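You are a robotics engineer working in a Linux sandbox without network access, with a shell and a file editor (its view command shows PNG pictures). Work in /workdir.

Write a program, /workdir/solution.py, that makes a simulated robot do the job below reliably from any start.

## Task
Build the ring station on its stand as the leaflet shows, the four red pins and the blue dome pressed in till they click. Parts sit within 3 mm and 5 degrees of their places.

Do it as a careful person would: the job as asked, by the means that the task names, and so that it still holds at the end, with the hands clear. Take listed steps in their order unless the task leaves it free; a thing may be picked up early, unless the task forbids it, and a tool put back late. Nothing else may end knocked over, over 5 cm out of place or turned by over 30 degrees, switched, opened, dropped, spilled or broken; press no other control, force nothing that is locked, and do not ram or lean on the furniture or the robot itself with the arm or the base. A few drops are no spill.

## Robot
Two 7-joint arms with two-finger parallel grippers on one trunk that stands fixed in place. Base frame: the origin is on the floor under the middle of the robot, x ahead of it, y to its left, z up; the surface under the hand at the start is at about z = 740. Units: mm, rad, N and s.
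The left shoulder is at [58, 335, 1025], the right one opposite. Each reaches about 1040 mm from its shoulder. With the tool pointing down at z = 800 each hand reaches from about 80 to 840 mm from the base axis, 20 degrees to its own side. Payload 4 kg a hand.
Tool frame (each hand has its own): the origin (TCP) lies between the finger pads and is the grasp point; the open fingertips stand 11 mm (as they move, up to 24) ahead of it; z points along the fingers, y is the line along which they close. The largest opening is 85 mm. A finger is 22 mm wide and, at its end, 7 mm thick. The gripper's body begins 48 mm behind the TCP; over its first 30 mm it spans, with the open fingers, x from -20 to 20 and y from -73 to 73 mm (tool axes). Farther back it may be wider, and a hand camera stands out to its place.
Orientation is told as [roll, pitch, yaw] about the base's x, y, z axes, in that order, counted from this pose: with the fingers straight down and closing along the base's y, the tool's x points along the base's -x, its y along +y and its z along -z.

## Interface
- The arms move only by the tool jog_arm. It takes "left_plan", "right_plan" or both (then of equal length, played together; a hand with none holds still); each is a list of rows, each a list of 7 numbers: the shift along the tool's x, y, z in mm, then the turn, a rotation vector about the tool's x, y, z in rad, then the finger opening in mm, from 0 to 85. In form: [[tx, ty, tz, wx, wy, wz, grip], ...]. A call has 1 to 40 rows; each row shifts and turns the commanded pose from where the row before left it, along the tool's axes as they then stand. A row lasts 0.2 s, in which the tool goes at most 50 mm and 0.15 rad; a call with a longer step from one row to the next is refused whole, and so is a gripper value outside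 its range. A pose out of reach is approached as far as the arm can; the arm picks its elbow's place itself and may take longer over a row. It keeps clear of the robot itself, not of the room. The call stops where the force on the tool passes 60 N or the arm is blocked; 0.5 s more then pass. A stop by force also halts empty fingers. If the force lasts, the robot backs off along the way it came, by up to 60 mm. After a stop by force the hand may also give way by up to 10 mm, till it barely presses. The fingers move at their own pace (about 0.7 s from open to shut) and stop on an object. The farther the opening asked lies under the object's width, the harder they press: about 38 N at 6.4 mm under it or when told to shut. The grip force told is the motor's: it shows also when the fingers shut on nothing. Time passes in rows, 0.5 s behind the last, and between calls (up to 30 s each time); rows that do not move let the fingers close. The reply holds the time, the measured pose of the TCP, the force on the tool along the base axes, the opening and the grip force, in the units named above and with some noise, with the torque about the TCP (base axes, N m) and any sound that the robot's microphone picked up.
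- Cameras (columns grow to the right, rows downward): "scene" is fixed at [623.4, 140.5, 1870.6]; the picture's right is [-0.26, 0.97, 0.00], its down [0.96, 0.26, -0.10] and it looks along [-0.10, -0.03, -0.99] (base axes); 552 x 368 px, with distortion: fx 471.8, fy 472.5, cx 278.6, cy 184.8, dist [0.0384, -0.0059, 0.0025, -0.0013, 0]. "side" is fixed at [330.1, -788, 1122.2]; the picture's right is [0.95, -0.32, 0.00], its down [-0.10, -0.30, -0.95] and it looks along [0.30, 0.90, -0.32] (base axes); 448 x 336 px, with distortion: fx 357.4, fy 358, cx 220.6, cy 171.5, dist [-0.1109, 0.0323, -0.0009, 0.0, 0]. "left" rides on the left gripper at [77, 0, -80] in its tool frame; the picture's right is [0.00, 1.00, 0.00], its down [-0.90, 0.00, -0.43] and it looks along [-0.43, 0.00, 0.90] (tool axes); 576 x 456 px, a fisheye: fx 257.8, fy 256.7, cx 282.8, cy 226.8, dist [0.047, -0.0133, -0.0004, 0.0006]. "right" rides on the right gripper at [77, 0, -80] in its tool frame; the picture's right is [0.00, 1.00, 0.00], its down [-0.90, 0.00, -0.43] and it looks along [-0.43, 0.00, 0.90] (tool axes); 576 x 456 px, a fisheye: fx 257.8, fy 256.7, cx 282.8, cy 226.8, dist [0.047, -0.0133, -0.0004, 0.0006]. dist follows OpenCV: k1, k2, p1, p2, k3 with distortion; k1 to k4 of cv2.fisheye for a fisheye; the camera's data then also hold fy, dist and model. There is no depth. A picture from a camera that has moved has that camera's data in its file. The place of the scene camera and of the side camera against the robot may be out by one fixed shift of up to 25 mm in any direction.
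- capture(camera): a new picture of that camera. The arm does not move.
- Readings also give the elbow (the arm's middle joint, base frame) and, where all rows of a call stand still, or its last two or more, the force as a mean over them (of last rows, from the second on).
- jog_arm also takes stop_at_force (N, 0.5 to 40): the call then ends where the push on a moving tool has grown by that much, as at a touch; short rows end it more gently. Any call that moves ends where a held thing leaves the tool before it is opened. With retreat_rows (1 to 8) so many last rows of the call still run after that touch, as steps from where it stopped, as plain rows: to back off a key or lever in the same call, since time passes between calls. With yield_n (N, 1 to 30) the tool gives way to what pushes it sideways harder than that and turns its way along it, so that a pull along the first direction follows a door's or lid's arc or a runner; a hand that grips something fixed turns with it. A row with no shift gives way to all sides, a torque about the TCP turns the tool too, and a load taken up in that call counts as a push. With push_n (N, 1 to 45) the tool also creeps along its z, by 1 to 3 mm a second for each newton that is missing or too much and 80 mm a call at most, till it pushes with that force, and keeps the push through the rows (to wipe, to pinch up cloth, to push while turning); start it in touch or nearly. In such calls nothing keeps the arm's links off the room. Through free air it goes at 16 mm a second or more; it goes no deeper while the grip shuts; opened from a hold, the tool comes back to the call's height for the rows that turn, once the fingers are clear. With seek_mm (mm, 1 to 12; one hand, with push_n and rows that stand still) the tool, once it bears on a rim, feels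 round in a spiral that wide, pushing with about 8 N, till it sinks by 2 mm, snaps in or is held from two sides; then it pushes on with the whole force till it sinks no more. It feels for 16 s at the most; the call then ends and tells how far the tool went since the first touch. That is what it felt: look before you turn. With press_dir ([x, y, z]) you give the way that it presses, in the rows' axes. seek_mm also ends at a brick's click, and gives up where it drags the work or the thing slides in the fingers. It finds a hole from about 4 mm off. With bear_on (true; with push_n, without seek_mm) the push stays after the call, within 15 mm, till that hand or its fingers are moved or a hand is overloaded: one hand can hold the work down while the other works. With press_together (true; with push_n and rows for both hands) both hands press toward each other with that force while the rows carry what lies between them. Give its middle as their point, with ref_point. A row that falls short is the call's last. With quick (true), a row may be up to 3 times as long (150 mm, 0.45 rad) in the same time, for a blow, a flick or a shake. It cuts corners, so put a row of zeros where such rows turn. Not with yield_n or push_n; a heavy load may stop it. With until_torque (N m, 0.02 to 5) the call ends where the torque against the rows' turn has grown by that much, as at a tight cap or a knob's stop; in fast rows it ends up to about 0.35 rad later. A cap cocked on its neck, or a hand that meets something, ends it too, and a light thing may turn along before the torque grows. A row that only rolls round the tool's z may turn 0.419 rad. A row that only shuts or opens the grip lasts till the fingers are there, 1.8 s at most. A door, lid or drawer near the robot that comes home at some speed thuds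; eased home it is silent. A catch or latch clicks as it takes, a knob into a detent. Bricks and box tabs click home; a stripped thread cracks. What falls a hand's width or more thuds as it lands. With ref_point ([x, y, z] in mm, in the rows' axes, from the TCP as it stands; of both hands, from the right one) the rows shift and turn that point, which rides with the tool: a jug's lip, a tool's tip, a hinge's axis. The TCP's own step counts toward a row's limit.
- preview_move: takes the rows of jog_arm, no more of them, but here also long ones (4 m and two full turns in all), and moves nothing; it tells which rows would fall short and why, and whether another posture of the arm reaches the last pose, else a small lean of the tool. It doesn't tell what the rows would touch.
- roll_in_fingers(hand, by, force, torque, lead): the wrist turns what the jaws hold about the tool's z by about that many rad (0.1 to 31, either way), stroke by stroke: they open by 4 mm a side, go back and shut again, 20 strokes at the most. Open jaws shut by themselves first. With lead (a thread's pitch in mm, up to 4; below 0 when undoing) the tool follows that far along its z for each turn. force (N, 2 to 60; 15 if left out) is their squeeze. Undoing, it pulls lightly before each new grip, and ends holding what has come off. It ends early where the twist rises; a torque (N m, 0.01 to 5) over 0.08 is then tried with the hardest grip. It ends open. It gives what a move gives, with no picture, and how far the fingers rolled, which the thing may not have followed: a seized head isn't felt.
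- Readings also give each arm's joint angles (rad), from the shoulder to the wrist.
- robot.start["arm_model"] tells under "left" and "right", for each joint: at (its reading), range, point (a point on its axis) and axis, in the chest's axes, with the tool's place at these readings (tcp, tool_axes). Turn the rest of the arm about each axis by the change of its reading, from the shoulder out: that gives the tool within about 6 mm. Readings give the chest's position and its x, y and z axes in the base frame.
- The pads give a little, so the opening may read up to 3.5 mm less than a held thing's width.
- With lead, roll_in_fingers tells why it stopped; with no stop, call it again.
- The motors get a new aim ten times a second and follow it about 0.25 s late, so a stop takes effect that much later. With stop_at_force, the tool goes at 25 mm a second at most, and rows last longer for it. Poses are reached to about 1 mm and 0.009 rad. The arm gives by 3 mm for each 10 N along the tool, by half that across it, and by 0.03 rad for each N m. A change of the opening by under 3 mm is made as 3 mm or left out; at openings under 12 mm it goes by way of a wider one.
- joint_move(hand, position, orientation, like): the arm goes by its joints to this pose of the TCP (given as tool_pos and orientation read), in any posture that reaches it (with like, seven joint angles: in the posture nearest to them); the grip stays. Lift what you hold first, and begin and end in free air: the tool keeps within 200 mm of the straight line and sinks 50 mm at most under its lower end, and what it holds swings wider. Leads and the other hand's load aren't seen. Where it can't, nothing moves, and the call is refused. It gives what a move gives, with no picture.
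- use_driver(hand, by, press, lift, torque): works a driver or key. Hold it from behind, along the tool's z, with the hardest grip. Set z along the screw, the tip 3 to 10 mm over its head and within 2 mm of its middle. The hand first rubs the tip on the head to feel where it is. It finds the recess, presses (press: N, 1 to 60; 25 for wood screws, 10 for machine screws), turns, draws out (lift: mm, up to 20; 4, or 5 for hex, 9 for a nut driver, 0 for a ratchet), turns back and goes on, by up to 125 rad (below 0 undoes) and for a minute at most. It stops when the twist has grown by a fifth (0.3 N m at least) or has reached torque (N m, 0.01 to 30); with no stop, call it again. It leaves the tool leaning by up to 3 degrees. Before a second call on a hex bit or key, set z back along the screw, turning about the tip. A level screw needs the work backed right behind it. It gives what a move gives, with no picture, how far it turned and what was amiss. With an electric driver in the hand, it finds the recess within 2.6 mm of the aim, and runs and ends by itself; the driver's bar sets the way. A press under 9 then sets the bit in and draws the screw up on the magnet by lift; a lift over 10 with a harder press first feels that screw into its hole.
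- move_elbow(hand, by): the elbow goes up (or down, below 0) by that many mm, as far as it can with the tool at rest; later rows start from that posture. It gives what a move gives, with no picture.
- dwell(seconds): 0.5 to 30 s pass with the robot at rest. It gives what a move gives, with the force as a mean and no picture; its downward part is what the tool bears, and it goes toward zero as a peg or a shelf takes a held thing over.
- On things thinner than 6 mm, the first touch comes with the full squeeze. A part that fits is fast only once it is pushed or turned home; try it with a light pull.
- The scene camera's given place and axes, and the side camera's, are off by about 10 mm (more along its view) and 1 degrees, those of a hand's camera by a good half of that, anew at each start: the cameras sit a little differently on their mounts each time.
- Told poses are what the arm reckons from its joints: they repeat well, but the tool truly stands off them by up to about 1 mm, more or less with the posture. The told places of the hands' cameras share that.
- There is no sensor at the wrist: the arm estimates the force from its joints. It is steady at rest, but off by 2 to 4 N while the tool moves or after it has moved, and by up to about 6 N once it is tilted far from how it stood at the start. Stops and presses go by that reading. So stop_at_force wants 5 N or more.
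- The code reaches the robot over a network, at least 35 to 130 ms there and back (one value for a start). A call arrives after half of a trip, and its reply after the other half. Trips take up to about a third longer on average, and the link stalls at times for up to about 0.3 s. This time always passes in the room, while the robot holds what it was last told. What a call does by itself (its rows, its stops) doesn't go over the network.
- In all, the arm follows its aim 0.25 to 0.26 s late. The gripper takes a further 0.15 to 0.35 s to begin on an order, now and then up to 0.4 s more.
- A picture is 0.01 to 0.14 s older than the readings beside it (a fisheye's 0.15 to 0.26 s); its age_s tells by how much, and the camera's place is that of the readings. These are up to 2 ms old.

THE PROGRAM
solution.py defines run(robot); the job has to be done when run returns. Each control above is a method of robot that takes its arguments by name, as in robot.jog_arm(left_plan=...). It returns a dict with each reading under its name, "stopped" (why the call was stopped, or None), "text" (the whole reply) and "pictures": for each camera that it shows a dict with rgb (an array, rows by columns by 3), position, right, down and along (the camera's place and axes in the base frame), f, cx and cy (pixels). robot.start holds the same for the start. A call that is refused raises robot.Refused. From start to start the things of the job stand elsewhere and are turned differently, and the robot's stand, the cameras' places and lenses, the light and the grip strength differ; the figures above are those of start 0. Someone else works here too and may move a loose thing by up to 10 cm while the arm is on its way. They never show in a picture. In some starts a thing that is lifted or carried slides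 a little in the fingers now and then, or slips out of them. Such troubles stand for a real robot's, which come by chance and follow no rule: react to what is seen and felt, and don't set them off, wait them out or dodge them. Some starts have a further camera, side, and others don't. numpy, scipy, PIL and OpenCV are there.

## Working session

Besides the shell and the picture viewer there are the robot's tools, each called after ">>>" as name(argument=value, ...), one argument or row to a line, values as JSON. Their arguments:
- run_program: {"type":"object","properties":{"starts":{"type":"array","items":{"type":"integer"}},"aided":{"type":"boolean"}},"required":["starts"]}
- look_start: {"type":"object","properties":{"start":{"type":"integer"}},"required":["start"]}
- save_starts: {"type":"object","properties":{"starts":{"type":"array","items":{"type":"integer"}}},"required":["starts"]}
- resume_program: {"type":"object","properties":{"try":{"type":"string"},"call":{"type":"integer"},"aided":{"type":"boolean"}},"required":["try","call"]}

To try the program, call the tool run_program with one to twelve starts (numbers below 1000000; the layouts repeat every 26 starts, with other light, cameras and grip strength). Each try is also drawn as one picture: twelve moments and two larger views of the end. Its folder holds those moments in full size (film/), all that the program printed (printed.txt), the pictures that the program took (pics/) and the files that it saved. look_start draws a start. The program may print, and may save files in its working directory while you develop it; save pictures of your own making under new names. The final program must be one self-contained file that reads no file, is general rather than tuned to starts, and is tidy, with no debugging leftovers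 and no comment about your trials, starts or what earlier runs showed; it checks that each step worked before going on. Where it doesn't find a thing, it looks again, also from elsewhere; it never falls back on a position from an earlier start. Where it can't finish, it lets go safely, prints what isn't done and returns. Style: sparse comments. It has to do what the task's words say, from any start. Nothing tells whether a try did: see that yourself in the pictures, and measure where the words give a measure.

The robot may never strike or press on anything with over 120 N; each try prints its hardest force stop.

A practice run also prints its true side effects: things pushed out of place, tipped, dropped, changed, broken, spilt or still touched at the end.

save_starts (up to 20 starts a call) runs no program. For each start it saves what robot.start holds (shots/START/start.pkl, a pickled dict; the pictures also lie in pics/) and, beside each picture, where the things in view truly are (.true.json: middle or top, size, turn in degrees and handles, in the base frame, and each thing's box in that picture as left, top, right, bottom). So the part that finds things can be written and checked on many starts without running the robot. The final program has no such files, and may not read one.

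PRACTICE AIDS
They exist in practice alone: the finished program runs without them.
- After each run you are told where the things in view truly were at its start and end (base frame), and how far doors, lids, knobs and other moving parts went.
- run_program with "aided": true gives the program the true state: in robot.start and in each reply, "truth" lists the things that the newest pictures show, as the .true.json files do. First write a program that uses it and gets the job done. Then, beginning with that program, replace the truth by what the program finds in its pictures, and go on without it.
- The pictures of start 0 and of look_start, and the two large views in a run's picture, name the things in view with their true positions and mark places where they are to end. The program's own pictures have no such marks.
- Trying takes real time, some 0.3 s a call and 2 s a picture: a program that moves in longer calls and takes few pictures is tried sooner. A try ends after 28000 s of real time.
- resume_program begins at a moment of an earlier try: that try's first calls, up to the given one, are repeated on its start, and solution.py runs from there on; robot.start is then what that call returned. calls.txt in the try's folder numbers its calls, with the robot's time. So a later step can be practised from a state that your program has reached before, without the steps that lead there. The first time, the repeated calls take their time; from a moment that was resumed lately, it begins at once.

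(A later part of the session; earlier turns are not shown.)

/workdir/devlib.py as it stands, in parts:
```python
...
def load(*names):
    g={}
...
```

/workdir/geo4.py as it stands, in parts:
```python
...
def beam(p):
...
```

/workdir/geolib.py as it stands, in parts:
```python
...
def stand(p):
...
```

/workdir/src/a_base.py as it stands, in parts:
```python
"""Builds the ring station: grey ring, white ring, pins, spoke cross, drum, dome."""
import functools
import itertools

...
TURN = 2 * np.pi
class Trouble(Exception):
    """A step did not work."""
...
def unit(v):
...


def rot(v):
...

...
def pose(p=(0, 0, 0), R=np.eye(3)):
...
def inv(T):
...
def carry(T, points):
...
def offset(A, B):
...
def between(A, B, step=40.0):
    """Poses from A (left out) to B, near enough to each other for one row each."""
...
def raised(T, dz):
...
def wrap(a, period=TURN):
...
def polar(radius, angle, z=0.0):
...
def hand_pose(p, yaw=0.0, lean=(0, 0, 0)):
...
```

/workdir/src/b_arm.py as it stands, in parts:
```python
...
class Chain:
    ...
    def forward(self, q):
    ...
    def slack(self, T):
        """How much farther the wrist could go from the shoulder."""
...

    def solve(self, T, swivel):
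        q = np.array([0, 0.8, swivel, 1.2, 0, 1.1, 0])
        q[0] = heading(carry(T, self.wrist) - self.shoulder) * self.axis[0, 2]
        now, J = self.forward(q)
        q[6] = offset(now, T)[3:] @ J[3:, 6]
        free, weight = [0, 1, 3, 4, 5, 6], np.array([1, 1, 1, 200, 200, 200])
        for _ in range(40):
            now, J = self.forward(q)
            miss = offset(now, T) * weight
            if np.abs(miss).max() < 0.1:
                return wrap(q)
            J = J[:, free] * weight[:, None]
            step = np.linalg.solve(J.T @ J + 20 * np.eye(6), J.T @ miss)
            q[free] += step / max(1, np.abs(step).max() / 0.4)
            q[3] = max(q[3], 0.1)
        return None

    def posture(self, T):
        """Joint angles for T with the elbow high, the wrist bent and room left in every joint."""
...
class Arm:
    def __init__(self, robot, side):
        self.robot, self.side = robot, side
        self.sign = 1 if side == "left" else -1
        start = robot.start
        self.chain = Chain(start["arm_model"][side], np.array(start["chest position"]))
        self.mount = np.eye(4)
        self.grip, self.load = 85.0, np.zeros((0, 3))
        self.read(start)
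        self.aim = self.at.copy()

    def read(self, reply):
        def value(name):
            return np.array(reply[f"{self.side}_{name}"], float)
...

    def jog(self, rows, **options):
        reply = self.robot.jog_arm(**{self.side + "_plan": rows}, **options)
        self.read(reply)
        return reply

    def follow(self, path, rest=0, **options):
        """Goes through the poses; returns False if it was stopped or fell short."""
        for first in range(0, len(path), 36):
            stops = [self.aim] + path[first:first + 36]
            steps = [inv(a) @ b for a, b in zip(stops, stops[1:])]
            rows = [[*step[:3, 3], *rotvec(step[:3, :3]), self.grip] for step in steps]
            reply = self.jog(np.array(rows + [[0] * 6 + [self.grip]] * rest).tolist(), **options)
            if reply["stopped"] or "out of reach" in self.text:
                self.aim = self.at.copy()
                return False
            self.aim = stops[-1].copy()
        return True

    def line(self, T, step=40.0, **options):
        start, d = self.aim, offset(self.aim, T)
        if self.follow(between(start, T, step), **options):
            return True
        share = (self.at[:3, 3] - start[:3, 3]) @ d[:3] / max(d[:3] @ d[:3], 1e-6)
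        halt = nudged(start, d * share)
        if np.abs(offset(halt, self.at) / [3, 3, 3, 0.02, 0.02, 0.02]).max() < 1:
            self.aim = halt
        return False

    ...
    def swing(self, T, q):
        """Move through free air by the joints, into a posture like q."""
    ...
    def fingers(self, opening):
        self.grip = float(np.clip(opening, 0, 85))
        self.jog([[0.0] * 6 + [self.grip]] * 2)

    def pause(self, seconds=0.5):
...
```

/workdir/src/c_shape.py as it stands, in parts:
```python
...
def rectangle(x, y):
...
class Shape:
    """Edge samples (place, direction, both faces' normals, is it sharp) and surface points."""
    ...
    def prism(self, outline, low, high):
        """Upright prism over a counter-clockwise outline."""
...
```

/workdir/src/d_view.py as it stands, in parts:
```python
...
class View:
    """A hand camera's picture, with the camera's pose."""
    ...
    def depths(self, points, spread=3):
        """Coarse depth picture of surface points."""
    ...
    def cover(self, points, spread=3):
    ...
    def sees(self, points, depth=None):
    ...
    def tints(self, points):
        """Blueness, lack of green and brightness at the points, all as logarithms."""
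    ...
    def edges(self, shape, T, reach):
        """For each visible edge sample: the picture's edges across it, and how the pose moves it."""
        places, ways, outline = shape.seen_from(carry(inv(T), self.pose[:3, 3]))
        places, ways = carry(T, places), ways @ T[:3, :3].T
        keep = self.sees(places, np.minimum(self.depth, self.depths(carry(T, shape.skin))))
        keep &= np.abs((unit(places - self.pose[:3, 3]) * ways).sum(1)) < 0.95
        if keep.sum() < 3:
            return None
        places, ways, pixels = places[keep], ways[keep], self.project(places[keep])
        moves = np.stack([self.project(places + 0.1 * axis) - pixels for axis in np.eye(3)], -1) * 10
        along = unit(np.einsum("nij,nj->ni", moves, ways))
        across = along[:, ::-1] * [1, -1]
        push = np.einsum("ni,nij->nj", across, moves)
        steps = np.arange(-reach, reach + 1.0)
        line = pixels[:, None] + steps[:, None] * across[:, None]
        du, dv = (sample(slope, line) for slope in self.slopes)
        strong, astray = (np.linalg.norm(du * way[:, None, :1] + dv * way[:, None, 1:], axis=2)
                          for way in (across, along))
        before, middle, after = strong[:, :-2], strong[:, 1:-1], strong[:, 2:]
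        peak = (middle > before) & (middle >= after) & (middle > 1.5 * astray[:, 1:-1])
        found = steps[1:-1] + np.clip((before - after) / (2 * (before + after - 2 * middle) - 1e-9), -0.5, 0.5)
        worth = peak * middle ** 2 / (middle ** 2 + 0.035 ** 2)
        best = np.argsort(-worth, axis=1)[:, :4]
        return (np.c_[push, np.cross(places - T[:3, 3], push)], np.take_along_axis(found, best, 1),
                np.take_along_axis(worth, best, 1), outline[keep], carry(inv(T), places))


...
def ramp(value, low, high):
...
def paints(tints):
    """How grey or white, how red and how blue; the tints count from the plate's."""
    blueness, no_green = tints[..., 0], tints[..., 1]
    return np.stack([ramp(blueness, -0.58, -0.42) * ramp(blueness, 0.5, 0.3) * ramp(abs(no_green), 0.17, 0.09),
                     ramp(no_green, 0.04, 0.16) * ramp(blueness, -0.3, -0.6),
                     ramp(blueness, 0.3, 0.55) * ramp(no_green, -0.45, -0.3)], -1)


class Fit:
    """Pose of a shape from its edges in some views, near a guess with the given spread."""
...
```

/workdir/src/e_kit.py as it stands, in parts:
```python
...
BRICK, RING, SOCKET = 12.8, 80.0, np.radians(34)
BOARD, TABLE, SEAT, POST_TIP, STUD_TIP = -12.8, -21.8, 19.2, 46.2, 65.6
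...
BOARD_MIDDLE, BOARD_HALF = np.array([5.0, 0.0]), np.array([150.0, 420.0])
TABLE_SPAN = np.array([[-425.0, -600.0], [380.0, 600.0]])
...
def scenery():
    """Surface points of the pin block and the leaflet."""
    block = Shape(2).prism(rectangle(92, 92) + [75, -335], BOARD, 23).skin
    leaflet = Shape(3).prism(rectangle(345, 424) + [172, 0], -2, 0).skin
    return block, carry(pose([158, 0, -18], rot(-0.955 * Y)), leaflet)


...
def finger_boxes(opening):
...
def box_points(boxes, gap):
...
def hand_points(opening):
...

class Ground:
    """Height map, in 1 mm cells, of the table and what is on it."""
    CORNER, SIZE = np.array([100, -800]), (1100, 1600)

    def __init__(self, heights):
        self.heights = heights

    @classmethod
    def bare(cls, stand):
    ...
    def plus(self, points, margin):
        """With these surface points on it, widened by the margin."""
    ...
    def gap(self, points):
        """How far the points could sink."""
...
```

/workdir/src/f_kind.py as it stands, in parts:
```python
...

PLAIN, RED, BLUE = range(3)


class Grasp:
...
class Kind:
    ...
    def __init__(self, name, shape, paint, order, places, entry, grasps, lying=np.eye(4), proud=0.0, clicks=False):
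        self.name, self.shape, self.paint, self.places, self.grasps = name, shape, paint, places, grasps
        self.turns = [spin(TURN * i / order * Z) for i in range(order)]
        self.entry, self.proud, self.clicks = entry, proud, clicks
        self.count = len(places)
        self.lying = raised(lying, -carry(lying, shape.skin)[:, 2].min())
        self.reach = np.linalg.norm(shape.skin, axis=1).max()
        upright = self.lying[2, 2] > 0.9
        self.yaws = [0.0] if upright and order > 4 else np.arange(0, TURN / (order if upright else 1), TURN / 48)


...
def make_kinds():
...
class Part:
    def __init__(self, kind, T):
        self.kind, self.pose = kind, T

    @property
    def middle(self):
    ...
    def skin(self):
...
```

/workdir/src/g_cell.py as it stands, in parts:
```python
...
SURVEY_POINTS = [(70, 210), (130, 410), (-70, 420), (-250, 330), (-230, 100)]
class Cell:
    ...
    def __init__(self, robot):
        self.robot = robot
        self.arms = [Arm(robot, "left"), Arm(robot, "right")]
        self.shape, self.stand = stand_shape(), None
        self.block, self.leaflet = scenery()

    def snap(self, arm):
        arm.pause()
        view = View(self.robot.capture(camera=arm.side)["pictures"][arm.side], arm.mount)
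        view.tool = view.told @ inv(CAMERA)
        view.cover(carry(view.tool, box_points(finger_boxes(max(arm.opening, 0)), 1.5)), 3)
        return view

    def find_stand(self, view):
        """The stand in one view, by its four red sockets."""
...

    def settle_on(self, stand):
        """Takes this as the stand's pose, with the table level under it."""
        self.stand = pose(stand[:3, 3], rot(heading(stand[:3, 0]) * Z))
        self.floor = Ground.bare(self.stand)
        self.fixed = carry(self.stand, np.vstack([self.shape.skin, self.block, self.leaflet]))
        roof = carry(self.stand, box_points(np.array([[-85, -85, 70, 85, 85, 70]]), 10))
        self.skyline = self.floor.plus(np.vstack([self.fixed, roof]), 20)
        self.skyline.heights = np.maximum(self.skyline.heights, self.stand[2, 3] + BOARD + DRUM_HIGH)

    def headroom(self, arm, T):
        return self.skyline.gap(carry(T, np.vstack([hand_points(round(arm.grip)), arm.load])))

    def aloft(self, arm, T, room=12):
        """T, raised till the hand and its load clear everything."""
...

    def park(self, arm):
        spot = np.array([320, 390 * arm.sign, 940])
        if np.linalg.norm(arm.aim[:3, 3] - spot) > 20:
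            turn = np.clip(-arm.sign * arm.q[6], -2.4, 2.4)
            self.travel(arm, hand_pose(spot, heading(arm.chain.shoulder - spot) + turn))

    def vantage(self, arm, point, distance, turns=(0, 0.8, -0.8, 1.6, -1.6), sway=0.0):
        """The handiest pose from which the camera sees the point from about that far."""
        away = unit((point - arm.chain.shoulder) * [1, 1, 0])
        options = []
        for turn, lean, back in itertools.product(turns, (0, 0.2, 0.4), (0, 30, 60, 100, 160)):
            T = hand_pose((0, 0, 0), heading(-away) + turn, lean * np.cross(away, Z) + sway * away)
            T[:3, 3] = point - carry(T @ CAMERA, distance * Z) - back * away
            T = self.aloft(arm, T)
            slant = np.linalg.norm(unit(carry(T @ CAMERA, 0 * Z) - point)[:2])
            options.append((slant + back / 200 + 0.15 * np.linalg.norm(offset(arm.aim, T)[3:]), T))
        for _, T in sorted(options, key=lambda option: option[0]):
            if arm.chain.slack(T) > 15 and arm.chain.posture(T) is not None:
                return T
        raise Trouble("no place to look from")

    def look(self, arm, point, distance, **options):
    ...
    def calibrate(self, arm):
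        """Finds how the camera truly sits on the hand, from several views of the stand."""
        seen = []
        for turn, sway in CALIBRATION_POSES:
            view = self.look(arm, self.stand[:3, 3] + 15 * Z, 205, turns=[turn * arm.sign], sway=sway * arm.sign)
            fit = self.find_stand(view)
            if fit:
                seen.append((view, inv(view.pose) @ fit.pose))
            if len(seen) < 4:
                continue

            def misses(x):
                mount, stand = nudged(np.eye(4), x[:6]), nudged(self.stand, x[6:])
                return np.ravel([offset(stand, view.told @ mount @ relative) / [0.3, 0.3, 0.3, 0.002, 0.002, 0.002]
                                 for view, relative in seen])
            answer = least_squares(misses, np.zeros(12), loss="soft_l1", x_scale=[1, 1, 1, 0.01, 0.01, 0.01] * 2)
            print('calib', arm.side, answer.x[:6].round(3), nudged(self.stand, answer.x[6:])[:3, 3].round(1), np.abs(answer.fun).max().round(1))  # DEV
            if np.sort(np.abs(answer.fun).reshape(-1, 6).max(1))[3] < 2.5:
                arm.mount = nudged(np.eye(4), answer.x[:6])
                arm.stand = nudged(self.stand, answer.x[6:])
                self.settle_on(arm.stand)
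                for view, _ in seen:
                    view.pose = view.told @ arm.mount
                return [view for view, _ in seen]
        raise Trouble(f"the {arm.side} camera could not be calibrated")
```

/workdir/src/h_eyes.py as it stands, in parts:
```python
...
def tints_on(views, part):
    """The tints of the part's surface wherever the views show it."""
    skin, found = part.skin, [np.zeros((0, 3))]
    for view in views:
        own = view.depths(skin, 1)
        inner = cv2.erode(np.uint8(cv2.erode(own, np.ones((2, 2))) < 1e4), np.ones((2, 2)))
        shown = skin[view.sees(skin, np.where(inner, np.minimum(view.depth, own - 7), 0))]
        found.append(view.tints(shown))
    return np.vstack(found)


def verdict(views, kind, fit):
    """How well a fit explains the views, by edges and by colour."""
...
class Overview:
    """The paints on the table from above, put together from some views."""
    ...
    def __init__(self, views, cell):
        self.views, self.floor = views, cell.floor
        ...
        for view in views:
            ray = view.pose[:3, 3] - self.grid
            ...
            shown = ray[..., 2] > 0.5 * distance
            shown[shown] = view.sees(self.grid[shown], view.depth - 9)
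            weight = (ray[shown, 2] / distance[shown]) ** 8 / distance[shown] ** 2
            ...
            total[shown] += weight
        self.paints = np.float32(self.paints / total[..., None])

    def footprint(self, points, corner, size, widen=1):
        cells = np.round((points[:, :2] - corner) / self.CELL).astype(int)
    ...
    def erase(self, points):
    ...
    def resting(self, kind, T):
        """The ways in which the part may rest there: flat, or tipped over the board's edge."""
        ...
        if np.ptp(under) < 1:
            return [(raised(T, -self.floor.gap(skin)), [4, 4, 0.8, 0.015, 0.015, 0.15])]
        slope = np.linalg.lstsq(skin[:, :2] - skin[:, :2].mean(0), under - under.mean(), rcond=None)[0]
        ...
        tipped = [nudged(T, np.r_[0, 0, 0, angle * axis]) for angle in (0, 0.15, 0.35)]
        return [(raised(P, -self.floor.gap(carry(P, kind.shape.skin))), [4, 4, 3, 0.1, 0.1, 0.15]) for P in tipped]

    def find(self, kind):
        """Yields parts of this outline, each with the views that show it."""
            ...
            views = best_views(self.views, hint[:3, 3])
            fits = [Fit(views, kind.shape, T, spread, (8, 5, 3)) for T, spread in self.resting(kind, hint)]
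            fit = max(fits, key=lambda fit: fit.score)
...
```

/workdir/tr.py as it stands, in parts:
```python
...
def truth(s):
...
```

View /workdir/v/m.png

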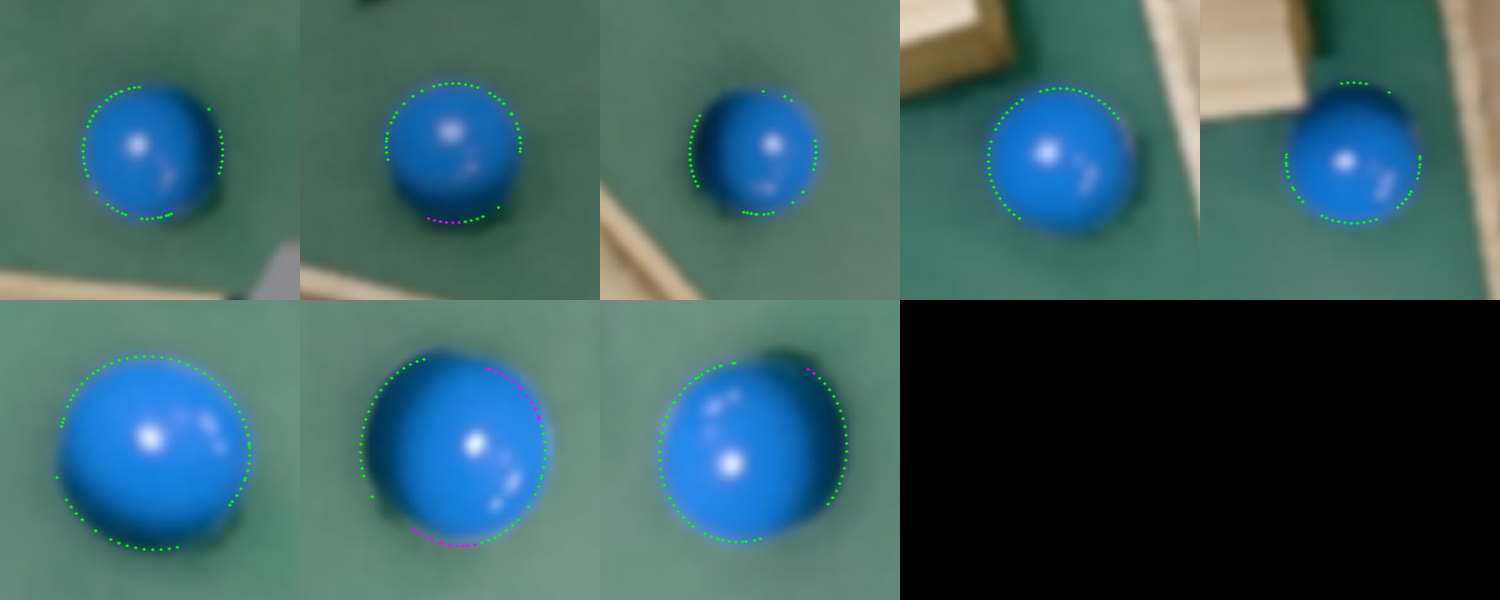

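```bash
cd /workdir; python - <<'EOF'
s=open('src/d_view.py').read()
s=s.replace("ramp(blueness, 0.3, 0.55) * ramp(no_green, -0.45, -0.3)","ramp(blueness, 0.2, 0.5) * ramp(blueness / 2 + no_green, 0.1, 0.28)")
s=s.replace("self.depths(carry(T, shape.skin))))","self.depths(carry(T, shape.skin)) + 6))")
open('src/d_view.py','w').write(s)

s=open('src/f_kind.py').read()
s=s.replace('''    def __init__(self, kind, T):
        self.kind, self.pose = kind, T
''','''    def __init__(self, kind, T, spread=TIPPED):
        self.kind, self.pose, self.spread = kind, T, spread
''').replace("PLAIN, RED, BLUE = range(3)\n","PLAIN, RED, BLUE = range(3)\nFLAT, TIPPED = (4, 4, 0.8, 0.015, 0.015, 0.15), (4, 4, 3, 0.1, 0.1, 0.15)\n")
open('src/f_kind.py','w').write(s)

s=open('src/h_eyes.py').read()
s=s.replace("[4, 4, 0.8, 0.015, 0.015, 0.15])]","FLAT)]").replace("[4, 4, 3, 0.1, 0.1, 0.15]) for P","TIPPED) for P")
a=s.index('            fits = [Fit(views, kind.shape, T, spread')
s=s[:a]+'''            fit, spread = max(((Fit(views, kind.shape, T, spread, (8, 5, 3)), spread)
                               for T, spread in self.resting(kind, hint)), key=lambda pair: pair[0].score)
            if verdict(views, kind, fit) > 0.45:
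                part = Part(kind, fit.pose, spread)
                self.erase(part.skin)
                yield part, views


def hole_depth(views, beam, angle):
    """How much darker the beam's top is at that angle than beside it."""
    points = carry(beam.pose, polar(RING, angle + np.array([0, -0.075, 0.075]), BRICK) - RING * X)
    shades = [view.tints(points)[:, 2] for view in views if view.sees(points).all()]
    return np.median([min(shade[1:]) - shade[0] for shade in shades] or [0])


class Stock(Cell):
    """Keeps track of the loose parts."""

    def __init__(self, robot):
        super().__init__(robot)
        self.kinds = make_kinds()
        self.loose, self.gone = [], []

    def missing(self, kind):
        held = [arm.part for arm in self.arms if arm.part]
        return kind.count - sum(part.kind is kind for part in self.loose + self.placed + held)

    def take_stock(self, views):
        """Adds the parts in these views that are not known yet."""
        grey, white, pin, cross, drum, dome = self.kinds
        wanted = [kind for kind in (cross, grey, drum, dome, pin)
                  if self.missing(kind) or kind is grey and self.missing(white)]
        if not wanted:
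            return
        overview = Overview(views, self)
        for part in self.loose:
            overview.erase(part.skin)
        for kind in wanted:
            for part, shown in overview.find(kind):
                if kind is grey:
                    blueness, _, light = np.median(tints_on(shown, part), 0)
                    holes = hole_depth(shown, part, white.pin_hole) - hole_depth(shown, part, grey.pin_hole)
                    part.kind = white if holes + light - 3 * blueness > 0.7 else grey
                if self.missing(part.kind):
                    self.loose.append(part)
                    log('found', part.kind.name, part.middle)  # DEV

    def track(self, view):
        """Measures the loose parts near the camera anew; notices those that were moved."""
        for part in list(self.loose):
            distance = np.linalg.norm(part.middle - view.pose[:3, 3])
            if distance > 260 or view.sees(part.skin).mean() < 0.6:
                continue
            fit = Fit([view], part.kind.shape, part.pose, part.spread, (8, 5, 3))
            if verdict([view], part.kind, fit) < 0.4:
                log('lost', part.kind.name, part.middle, fit.score, verdict([view], part.kind, fit))  # DEV
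                self.loose.remove(part)
                self.gone.append(part.middle)
            elif distance < 210:
                part.pose = fit.pose
        self.take_stock([view])

    def sweep(self, arm, points):
        self.make_way(arm)
        return [self.look(arm, carry(self.stand, [x, y * arm.sign, -5]), 290, turns=[0]) for x, y in points]

    def survey(self):
        """Finds the stand, calibrates both cameras on it and looks over the table."""
        self.locate_stand()
        views = []
        for arm in self.arms[::-1]:
            self.make_way(arm)
            views += self.calibrate(arm) + self.sweep(arm, SURVEY_POINTS)
        self.take_stock(views)

    def search(self, kind, again):
        """Looks for a missing part: where things were last seen, then all over the table."""
        while self.gone and self.missing(kind):
            point = self.gone.pop()
            arm = min(self.arms, key=lambda arm: np.linalg.norm(point - arm.chain.shoulder))
            self.make_way(arm)
            self.take_stock([self.look(arm, point, 260, turns=[turn]) for turn in (0.7, -0.7)])
        for arm in self.arms:
            if self.missing(kind):
                self.take_stock(self.sweep(arm, SURVEY_POINTS + polar(45, 2.1 * again)[:2]))


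'''
open('src/h_eyes.py','w').write(s)

s=open('src/b_arm.py').read()
s=s.replace("        self.grip, self.load = 85.0, np.zeros((0, 3))\n","        self.grip, self.balance = 85.0, np.zeros(3)\n        self.part, self.held = None, None\n")
s=s.replace('''    def jog(self, rows''','''    def body(self):
        """Points of the hand and of what it holds, in the tool's frame."""
        return body_points(self.opening, self.part and self.part.kind, self.held)

    def jog(self, rows''')
s=s.replace('''        self.grip = float(np.clip(opening, 0, 85))
        self.jog([[0.0] * 6 + [self.grip]] * 2)
''','''        if opening != self.grip:
            self.grip = float(opening)
            self.jog([[0.0] * 6 + [self.grip]] * 2)
''')
open('src/b_arm.py','w').write(s)

s=open('src/e_kit.py').read()
s=s.replace('''class Ground:''','''def body_points(opening, kind=None, held=None):
    hand = hand_points(int(np.clip(opening, 0, 85)))
    return np.vstack([hand, carry(held, kind.shape.skin[::3])]) if kind else hand


class Ground:''')
s=s.replace('''    """Surface points of the pin block and the leaflet."""
''','''    """Surface points of the pin block, the leaflet and the board's rim."""
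    rim = Shape(1.5).prism(rectangle(*2 * BOARD_HALF) + BOARD_MIDDLE, TABLE, BOARD, faces=False).skin
''').replace("    return block, carry(pose([158, 0, -18], rot(-0.955 * Y)), leaflet)","    return np.vstack([block, carry(pose([158, 0, -18], rot(-0.955 * Y)), leaflet)]), rim")
open('src/e_kit.py','w').write(s)
s=open('src/e_kit.py').read()
s=s.replace("    rim = Shape(1.5).prism(rectangle(*2 * BOARD_HALF) + BOARD_MIDDLE, TABLE, BOARD, faces=False).skin\n","    rim = box_points(np.array([[*(BOARD_MIDDLE - BOARD_HALF), BOARD, *(BOARD_MIDDLE + BOARD_HALF), BOARD]]), 2)\n").replace(", the leaflet and the board's rim"," and the leaflet, and of the board's top")
open('src/e_kit.py','w').write(s)

s=open('src/g_cell.py').read()
s=s.replace('''        self.block, self.leaflet = scenery()
''','''        self.scenery, self.board = scenery()
        self.placed = []
''')
s=s.replace('''        view.cover(carry(view.tool, box_points(finger_boxes(max(arm.opening, 0)), 1.5)), 3)
        return view
''','''        view.balance = arm.balance
        view.cover(carry(view.tool, box_points(finger_boxes(max(arm.opening, 0)), 1.5)))
        if self.stand is not None:
            view.cover(carry(self.stand, self.scenery))
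        return view
''')
s=s.replace("np.vstack([self.shape.skin, self.block, self.leaflet])","np.vstack([self.shape.skin, self.scenery])")
a=s.index('    def headroom(');b=s.index('    def park(')
s=s[:a]+'''    def aloft(self, body, T, room=12):
        """T, raised till these points of the hand and its load clear everything."""
        return raised(T, max(0, room - self.skyline.gap(carry(T, body))))

    def travel(self, arm, T, detour=True):
        """Up, across and down to T: in a straight line if the wrist turns little, else by the joints."""
        body = arm.body()
        ends = [self.aloft(body, arm.aim), self.aloft(body, T)]
        first, last = ends
        for _ in range(4):
            first, last = arm.chain.drawn_in(first), arm.chain.drawn_in(last)
            start, goal = arm.chain.solve(first, arm.q[2]), arm.chain.posture(last)
            if goal is None or start is None:
                break
            start[6] = arm.q[6] + wrap(start[6] - arm.q[6])
            straight = np.abs(goal - arm.q)[[2, 4, 6]].max() < 0.6 and arm.q[5] > 0.2
            way = between(first, last, 25) if straight else \\
                [arm.chain.forward(start + share * (goal - start))[0] for share in np.linspace(0, 1, 25)]
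            lack = 8 - min(self.skyline.gap(carry(P, body)) for P in way + [last])
            if lack > 200:
                break
            if lack > 0:
                first, last = raised(first, lack + 6), raised(last, lack + 6)
                continue
            if straight:
                done = arm.through(ends[0], first, last, ends[1], T)
            else:
                done = arm.through(ends[0], first) and arm.swing(last, goal) and arm.through(ends[1], T)
            if done:
                return
            log('travel failed', arm.side, straight, arm.q, goal, arm.stopped)  # DEV
            if arm.stopped:
                raise Trouble(f"a move was stopped: {arm.stopped}")
            break
        if not detour:
            raise Trouble("found no way to a pose")
        log('detour', arm.side, T[:3, 3])  # DEV
        hub = hand_pose([430, self.stand[1, 3] / 2 + 230 * arm.sign, 960], np.pi)
        arm.line(self.aloft(body, arm.aim, 40))
        arm.swing(hub, arm.chain.posture(hub))
        self.travel(arm, T, False)

    def make_way(self, arm):
        """Parks the other arm."""
        self.park(self.arms[arm is self.arms[0]])

'''+s[b:]
s=s.replace("            T = self.aloft(arm, T)\n","            T = self.aloft(arm.body(), T)\n")
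s=s.replace('''    def settle_on(self''','''    def locate_stand(self):
        views = [View(self.robot.start["pictures"][arm.side]) for arm in self.arms]
        fits = [fit for fit in map(self.find_stand, views) if fit]
        for arm, y in itertools.product(self.arms, (220, 120)):
            if not fits:
                T = hand_pose([560, y * arm.sign, 1000], np.pi)
                arm.swing(T, arm.chain.posture(T))
                fits = [fit for fit in [self.find_stand(self.snap(arm))] if fit]
        if not fits:
            raise Trouble("the stand is not to be seen")
        self.settle_on(max(fits, key=lambda fit: fit.score).pose)

    def settle_on(self''')
s=s.replace('''                for view, _ in seen:
                    view.pose = view.told @ arm.mount
                return [view for view, _ in seen]
''','''                views, plate = [view for view, _ in seen], carry(arm.stand, polar(45, np.arange(40)))
                for view in views:
                    view.pose = view.told @ arm.mount
                arm.balance += np.median(np.vstack([view.tints(plate[view.sees(plate)]) for view in views]), 0)
                return views
''')
import re
s=re.sub(r"            print\('calib'.*\n","",s)
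open('src/g_cell.py','w').write(s)

s=open('src/b_arm.py').read()
s=s.replace('''    def solve(self, T, swivel):''','''    def drawn_in(self, T):
        """T, shifted toward the shoulder if it is out of reach."""
        back = unit((self.shoulder - carry(T, self.wrist)) * [1, 1, 0])
        return pose(1.15 * max(0, 7 - self.slack(T)) * back) @ T

    def solve(self, T, swivel):''')
s=s.replace('''    def line(self, T, step''','''    def through(self, *poses):
        return self.follow([P for A, B in zip((self.aim, *poses), poses) for P in between(A, B)])

    def line(self, T, step''')
s=s.replace('''            self.aim = self.at.copy()
            raise Trouble("move stopped")
''','''            self.aim = self.at.copy()
            return False
        return True
''')
s=s.replace('''        for first in range(0, len(path), 36):''','''        self.stopped = None
        for first in range(0, len(path), 36):''')
open('src/b_arm.py','w').write(s)

s=open('src/h_eyes.py').read()
s=s.replace('''        self.paints = np.float32(self.paints / total[..., None])
''','''        self.paints = np.float32(self.paints / total[..., None])
        self.erase(carry(cell.stand, cell.shape.skin))
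''').replace('''        for view in views:
            ray = view''','''        for view in views:
            hidden = np.minimum(view.depth, view.depths(cell.fixed)) - 9
            ray = view''').replace("view.sees(self.grid[shown], view.depth - 9)","view.sees(self.grid[shown], hidden)")
open('src/h_eyes.py','w').write(s)
s=open('src/a_base.py').read()
s=s.replace("import functools\n","import collections\nimport functools\n")
open('src/a_base.py','w').write(s)
EOF
cat > src/i_plan.py <<'EOF'
# ---------------------------------------------------------------- planning

Reach = collections.namedtuple("Reach", "cost arm grasp site turn tool opening")
Site = collections.namedtuple("Site", "pose grounds part")
STANDOFF = 55.0
# Extra opening, room round obstacles, and the cost of making do with these.
FITS = ((12, 5, 0.0), (8, 2, 1.0), (5, 1, 3.0))


class Planner(Stock):
    """Chooses hand and grasp, and a place to set a part down where no grasp serves both ends."""

    def grounds(self, without=None):
        points = [self.fixed, carry(self.stand, self.board)]
        points += [part.skin for part in self.loose + self.placed if part is not without]
        return [self.floor.plus(np.vstack(points), margin) for _, margin, _ in FITS]

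    def reach_at(self, arm, kind, grasp, site, turn):
        """How well the hand can hold a part at that site; None if it can't."""
        T, best = site.pose @ turn @ grasp.pose, None
        for (play, _, cost), ground in zip(FITS, site.grounds):
            hand = np.vstack([body_points(grasp.width + play), body_points(grasp.width)[::5]])
            lift = max(0.0, 1.2 - ground.gap(carry(T, hand)))
            cost += 0.8 * lift
            if lift > (kind.leeway if site.part else 0.6) or best and best.cost < cost:
                continue
            tool = raised(T, lift)
            if not site.part or all(ground.gap(carry(tool, hand - back * Z)) > 1 for back in (6, 14, 25, 40, STANDOFF)):
                best = Reach(cost, arm, grasp, site, turn, tool, grasp.width + play)
            if best and best.cost < 1:
                break
        if not best:
            return None
        above = self.aloft(body_points(best.opening, kind, inv(grasp.pose)), best.tool)
        others = [above] + ([best.tool @ pose(-STANDOFF * Z)] if site.part else [])
        postures = [arm.chain.posture(P) for P in [best.tool] + others]
        if any(q is None for q in postures):
            return None
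        q = postures[0]
        strain = max(0, 25 - arm.chain.slack(above)) / 15 + 0.1 * abs(q[6]) + 2 * max(0, 0.55 - q[5])
        return best._replace(cost=best.cost + strain + 6 * T[2, 1] ** 2)

    def reach(self, arm, kind, grasp, sites):
        """The best way to hold a part so at one of the sites."""
        found = []
        for site, turn in itertools.product(sites, kind.turns):
            T = site.pose @ turn @ grasp.pose
            if T[2, 2] < -0.52 and abs(T[2, 1]) < 0.55 and arm.chain.slack(T) > 6:
                found.append(self.reach_at(arm, kind, grasp, site, turn))
        return min(filter(None, found), key=lambda reach: reach.cost, default=None)

    def vacant(self, kind):
        """The places of this kind that are still empty, as the part stands there when it is let go."""
        grounds = self.grounds()
        places = [self.stand @ place for place in kind.places]
        return [Site(raised(place, kind.proud), grounds, None) for place in places
                if not any(part.kind is kind and np.linalg.norm(offset(part.pose, place)[:2]) < 20
                           for part in self.placed)]

    def spare_sites(self, kind, without=None):
        """Flat, free spots within easy reach, each with the part turned in all ways."""
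        grounds, spots = self.grounds(without), []
        disc = np.vstack([polar(r, np.arange(40) * TURN / 40) for r in np.arange(0, kind.reach + 28, 7)])
        for x, y in itertools.product(range(340, 620, 30), range(-330, 331, 30)):
            under = grounds[0].under(disc + [x, y, 0])
            if np.ptp(under) < 0.5 and (disc[:, 0] + x).min() > self.stand[0, 3] + TABLE_SPAN[0, 0] + 30:
                spots.append(np.array([x, y, under[0]]))
        chosen = []
        for spot in sorted(spots, key=lambda spot: np.linalg.norm((spot[:2] - [460, 0]) * [2, 1])):
            if all(np.linalg.norm(spot - other) > 110 for other in chosen):
                chosen.append(spot)
        return [[Site(pose(spot, rot(yaw * Z)) @ kind.lying, grounds, None) for yaw in kind.yaws[::3]]
                for spot in chosen[:4]]

    def handover(self, kind, taken, ends, spots):
        """Where to set down a part, held as in `taken`, so that it can go on to one of the ends."""
        for sites in spots:
            downs = list(filter(None, (self.reach(taken.arm, kind, taken.grasp, [site]) for site in sites)))
            for end in ends[:6]:
                ups = [(self.reach(end.arm, kind, end.grasp, [down.site._replace(part=True)]), down) for down in downs]
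                costs = [(up.cost + down.cost + end.cost + end.grasp.cost, down) for up, down in ups if up]
                if costs:
                    return min(costs, key=lambda pair: pair[0])
        return None

    def reaches(self, kind, sites):
        found = [self.reach(arm, kind, grasp, sites) for arm in self.arms for grasp in kind.grasps]
        return sorted(filter(None, found), key=lambda reach: reach.cost + reach.grasp.cost)

    def plan(self, kind):
        """A pick, and where that part is to go: its place, or a spot to take it anew."""
        sites = [Site(part.pose, self.grounds(part), part) for part in self.loose if part.kind is kind]
        picks, ends = self.reaches(kind, sites), self.reaches(kind, self.vacant(kind))
        plans = [(pick.cost + pick.grasp.cost + end.cost, pick, end) for pick in picks for end in ends
                 if pick.arm is end.arm and pick.grasp is end.grasp]
        if not plans or min(cost for cost, _, _ in plans) > 6:
            for pick in picks[:8]:
                way = self.handover(kind, pick, ends, self.spare_sites(kind, pick.site.part))
                if way:
                    plans.append((4 + pick.cost + pick.grasp.cost + way[0], pick, way[1]))
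                    break
        if not plans:
            raise Trouble(f"found no way to take the {kind.name}")
        cost, pick, end = min(plans, key=lambda plan: plan[0])
        log('plan', kind.name, pick.arm.side, 'cost', cost, 'g', pick.grasp.cost, 'from', pick.tool[:3, 3], pick.tool[:3, 2], pick.opening, 'to', end.tool[:3, 3], end.tool[:3, 2])  # DEV
        return pick, end


EOF
sed -i 's/        self.count = len(places)/        self.count, self.leeway = len(places), 2.5 if lying[2, 2] < 0.5 else 4.5/' src/f_kind.py
cat > src/dev.py <<'EOF'
def log(*a):  # DEV
    print(*[np.round(x, 2).tolist() if isinstance(x, (np.ndarray, float, np.floating)) else x for x in a], flush=True)  # DEV
EOF
cat > sim.py <<'EOF'
from devlib import *
from tr import *
g=load('a_base','dev','b_arm','c_shape','d_view','e_kit','f_kind','g_cell','h_eyes','i_plan');globals().update(g)
from scipy.optimize import minimize
np.set_printoptions(suppress=True,precision=2,linewidth=170)
class R: pass
NAMES=['grey curved beam','white curved beam','red pin','spoke cross','striped drum','blue dome']
def world(s):
    r=R();r.start=start(s);c=Planner(r);T=truth(s)
    st=[t for t in T if t['name']=='ring stand'];st=st[0]['centre'][:2] if st else np.array([t for t in T if t['name']=='project board'][0]['centre'][:2])-[5,0]
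    c.settle_on(pose([*st,761.7]))
    if s==21:T.append(dict(name='red pin',centre=[758,-385,756],yaw=175,tilt=90))
    if s==7:T.append(dict(name='red pin',centre=[757,-235,756],yaw=188,tilt=90))
    for k,n in zip(c.kinds,NAMES):
        sk=k.shape.skin;mid=(sk.min(0)+sk.max(0))/2
        for t in T:
            if t['name']!=n:continue
            best=None;tilt=np.radians(abs(t['tilt']-(90 if k.paint==RED else 0)))
            for az in (np.arange(24)*TURN/24 if tilt else [0]):
                Rm=rot(polar(tilt,az))@rot(np.radians(t['yaw']+90)*Z)@k.lying[:3,:3]
                P=pose(np.array(t['centre'],float)-Rm@mid,Rm);gap=c.floor.gap(carry(P,sk))
                if best is None or gap>best[0]:best=(gap,P)
            c.loose.append(Part(k,raised(best[1],-best[0])))
    return c
if __name__=='__main__':
  g['log']=lambda *a:None
  for s in map(int,sys.argv[1:]):
    c=world(s);out=[];t0=time.time()
    for k in c.kinds:
        line=''
        for n in range(12):
            if not c.vacant(k):break
            try:pick,end=c.plan(k)
            except Trouble as e: line+=' FAIL'+str([p.middle.round() for p in c.loose if p.kind is k]);break
            p=pick.site.part;p.pose=end.site.pose@end.turn@inv(pick.turn);final=end.site.pose[2,3]>c.stand[2,3]+10
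            if final:p.pose=raised(p.pose,-k.proud);c.loose.remove(p);c.placed.append(p)
            line+=' %s%s%.0f'%(pick.arm.side[0],'' if final else '*',pick.cost+pick.grasp.cost+end.cost)
        out.append(k.name.split()[-1][:3]+line)
    print(s,'%.0fs'%(time.time()-t0),' | '.join(out),flush=True)
EOF
(timeout 550 python sim.py 0 1 2 3 > v/s1.txt 2>&1 &) ; timeout 550 python sim.py 4 5 7 21; cat v/s1.txt
```

```text
4 30s bea l0 l0 l3 l4 | bea r0 r1 r1 r3 | pin r1 r2 r*0 l1 r*0 r1 | cro l1 | dru l1 | dom l0
5 24s bea l0 l1 r2 l*1 l1 | bea r0 r0 r1 r*1 l2 | pin r2 FAIL[array([ 874., -269.,  747.]), array([ 804., -406.,  756.]), array([ 840., -363.,  747.])] | cro l1 | dru l0 | dom l0
7 30s bea l0 l0 l0 l1 | bea l0 r0 r0 l1 | pin r1 r4 r*0 r1 FAIL[array([ 756., -227.,  756.])] | cro l1 | dru l1 | dom l0
21 30s bea l0 r0 l1 r3 | bea r0 r0 r0 r1 | pin l0 r*0 r1 FAIL[array([ 471., -229.,  749.]), array([ 759., -377.,  756.])] | cro l1 | dru l0 | dom r0
0 29s bea l0 l0 l0 l3 | bea l0 r1 r1 r*3 l0 | pin r1 r*0 r1 FAIL[array([ 753., -332.,  749.]), array([ 707., -332.,  747.])] | cro l1 | dru r0 | dom r0
1 24s bea r0 r0 l1 r3 | bea r0 r1 r1 FAIL[array([ 887., -345.,  746.])] | pin r1 r1 r1 r1 | cro l1 | dru r0 | dom r0
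2 31s bea l0 l0 l0 l1 | bea l0 r0 r1 r*3 l1 | pin r1 r1 r*2 l1 FAIL[array([ 684., -349.,  756.])] | cro l1 | dru r0 | dom r0
```

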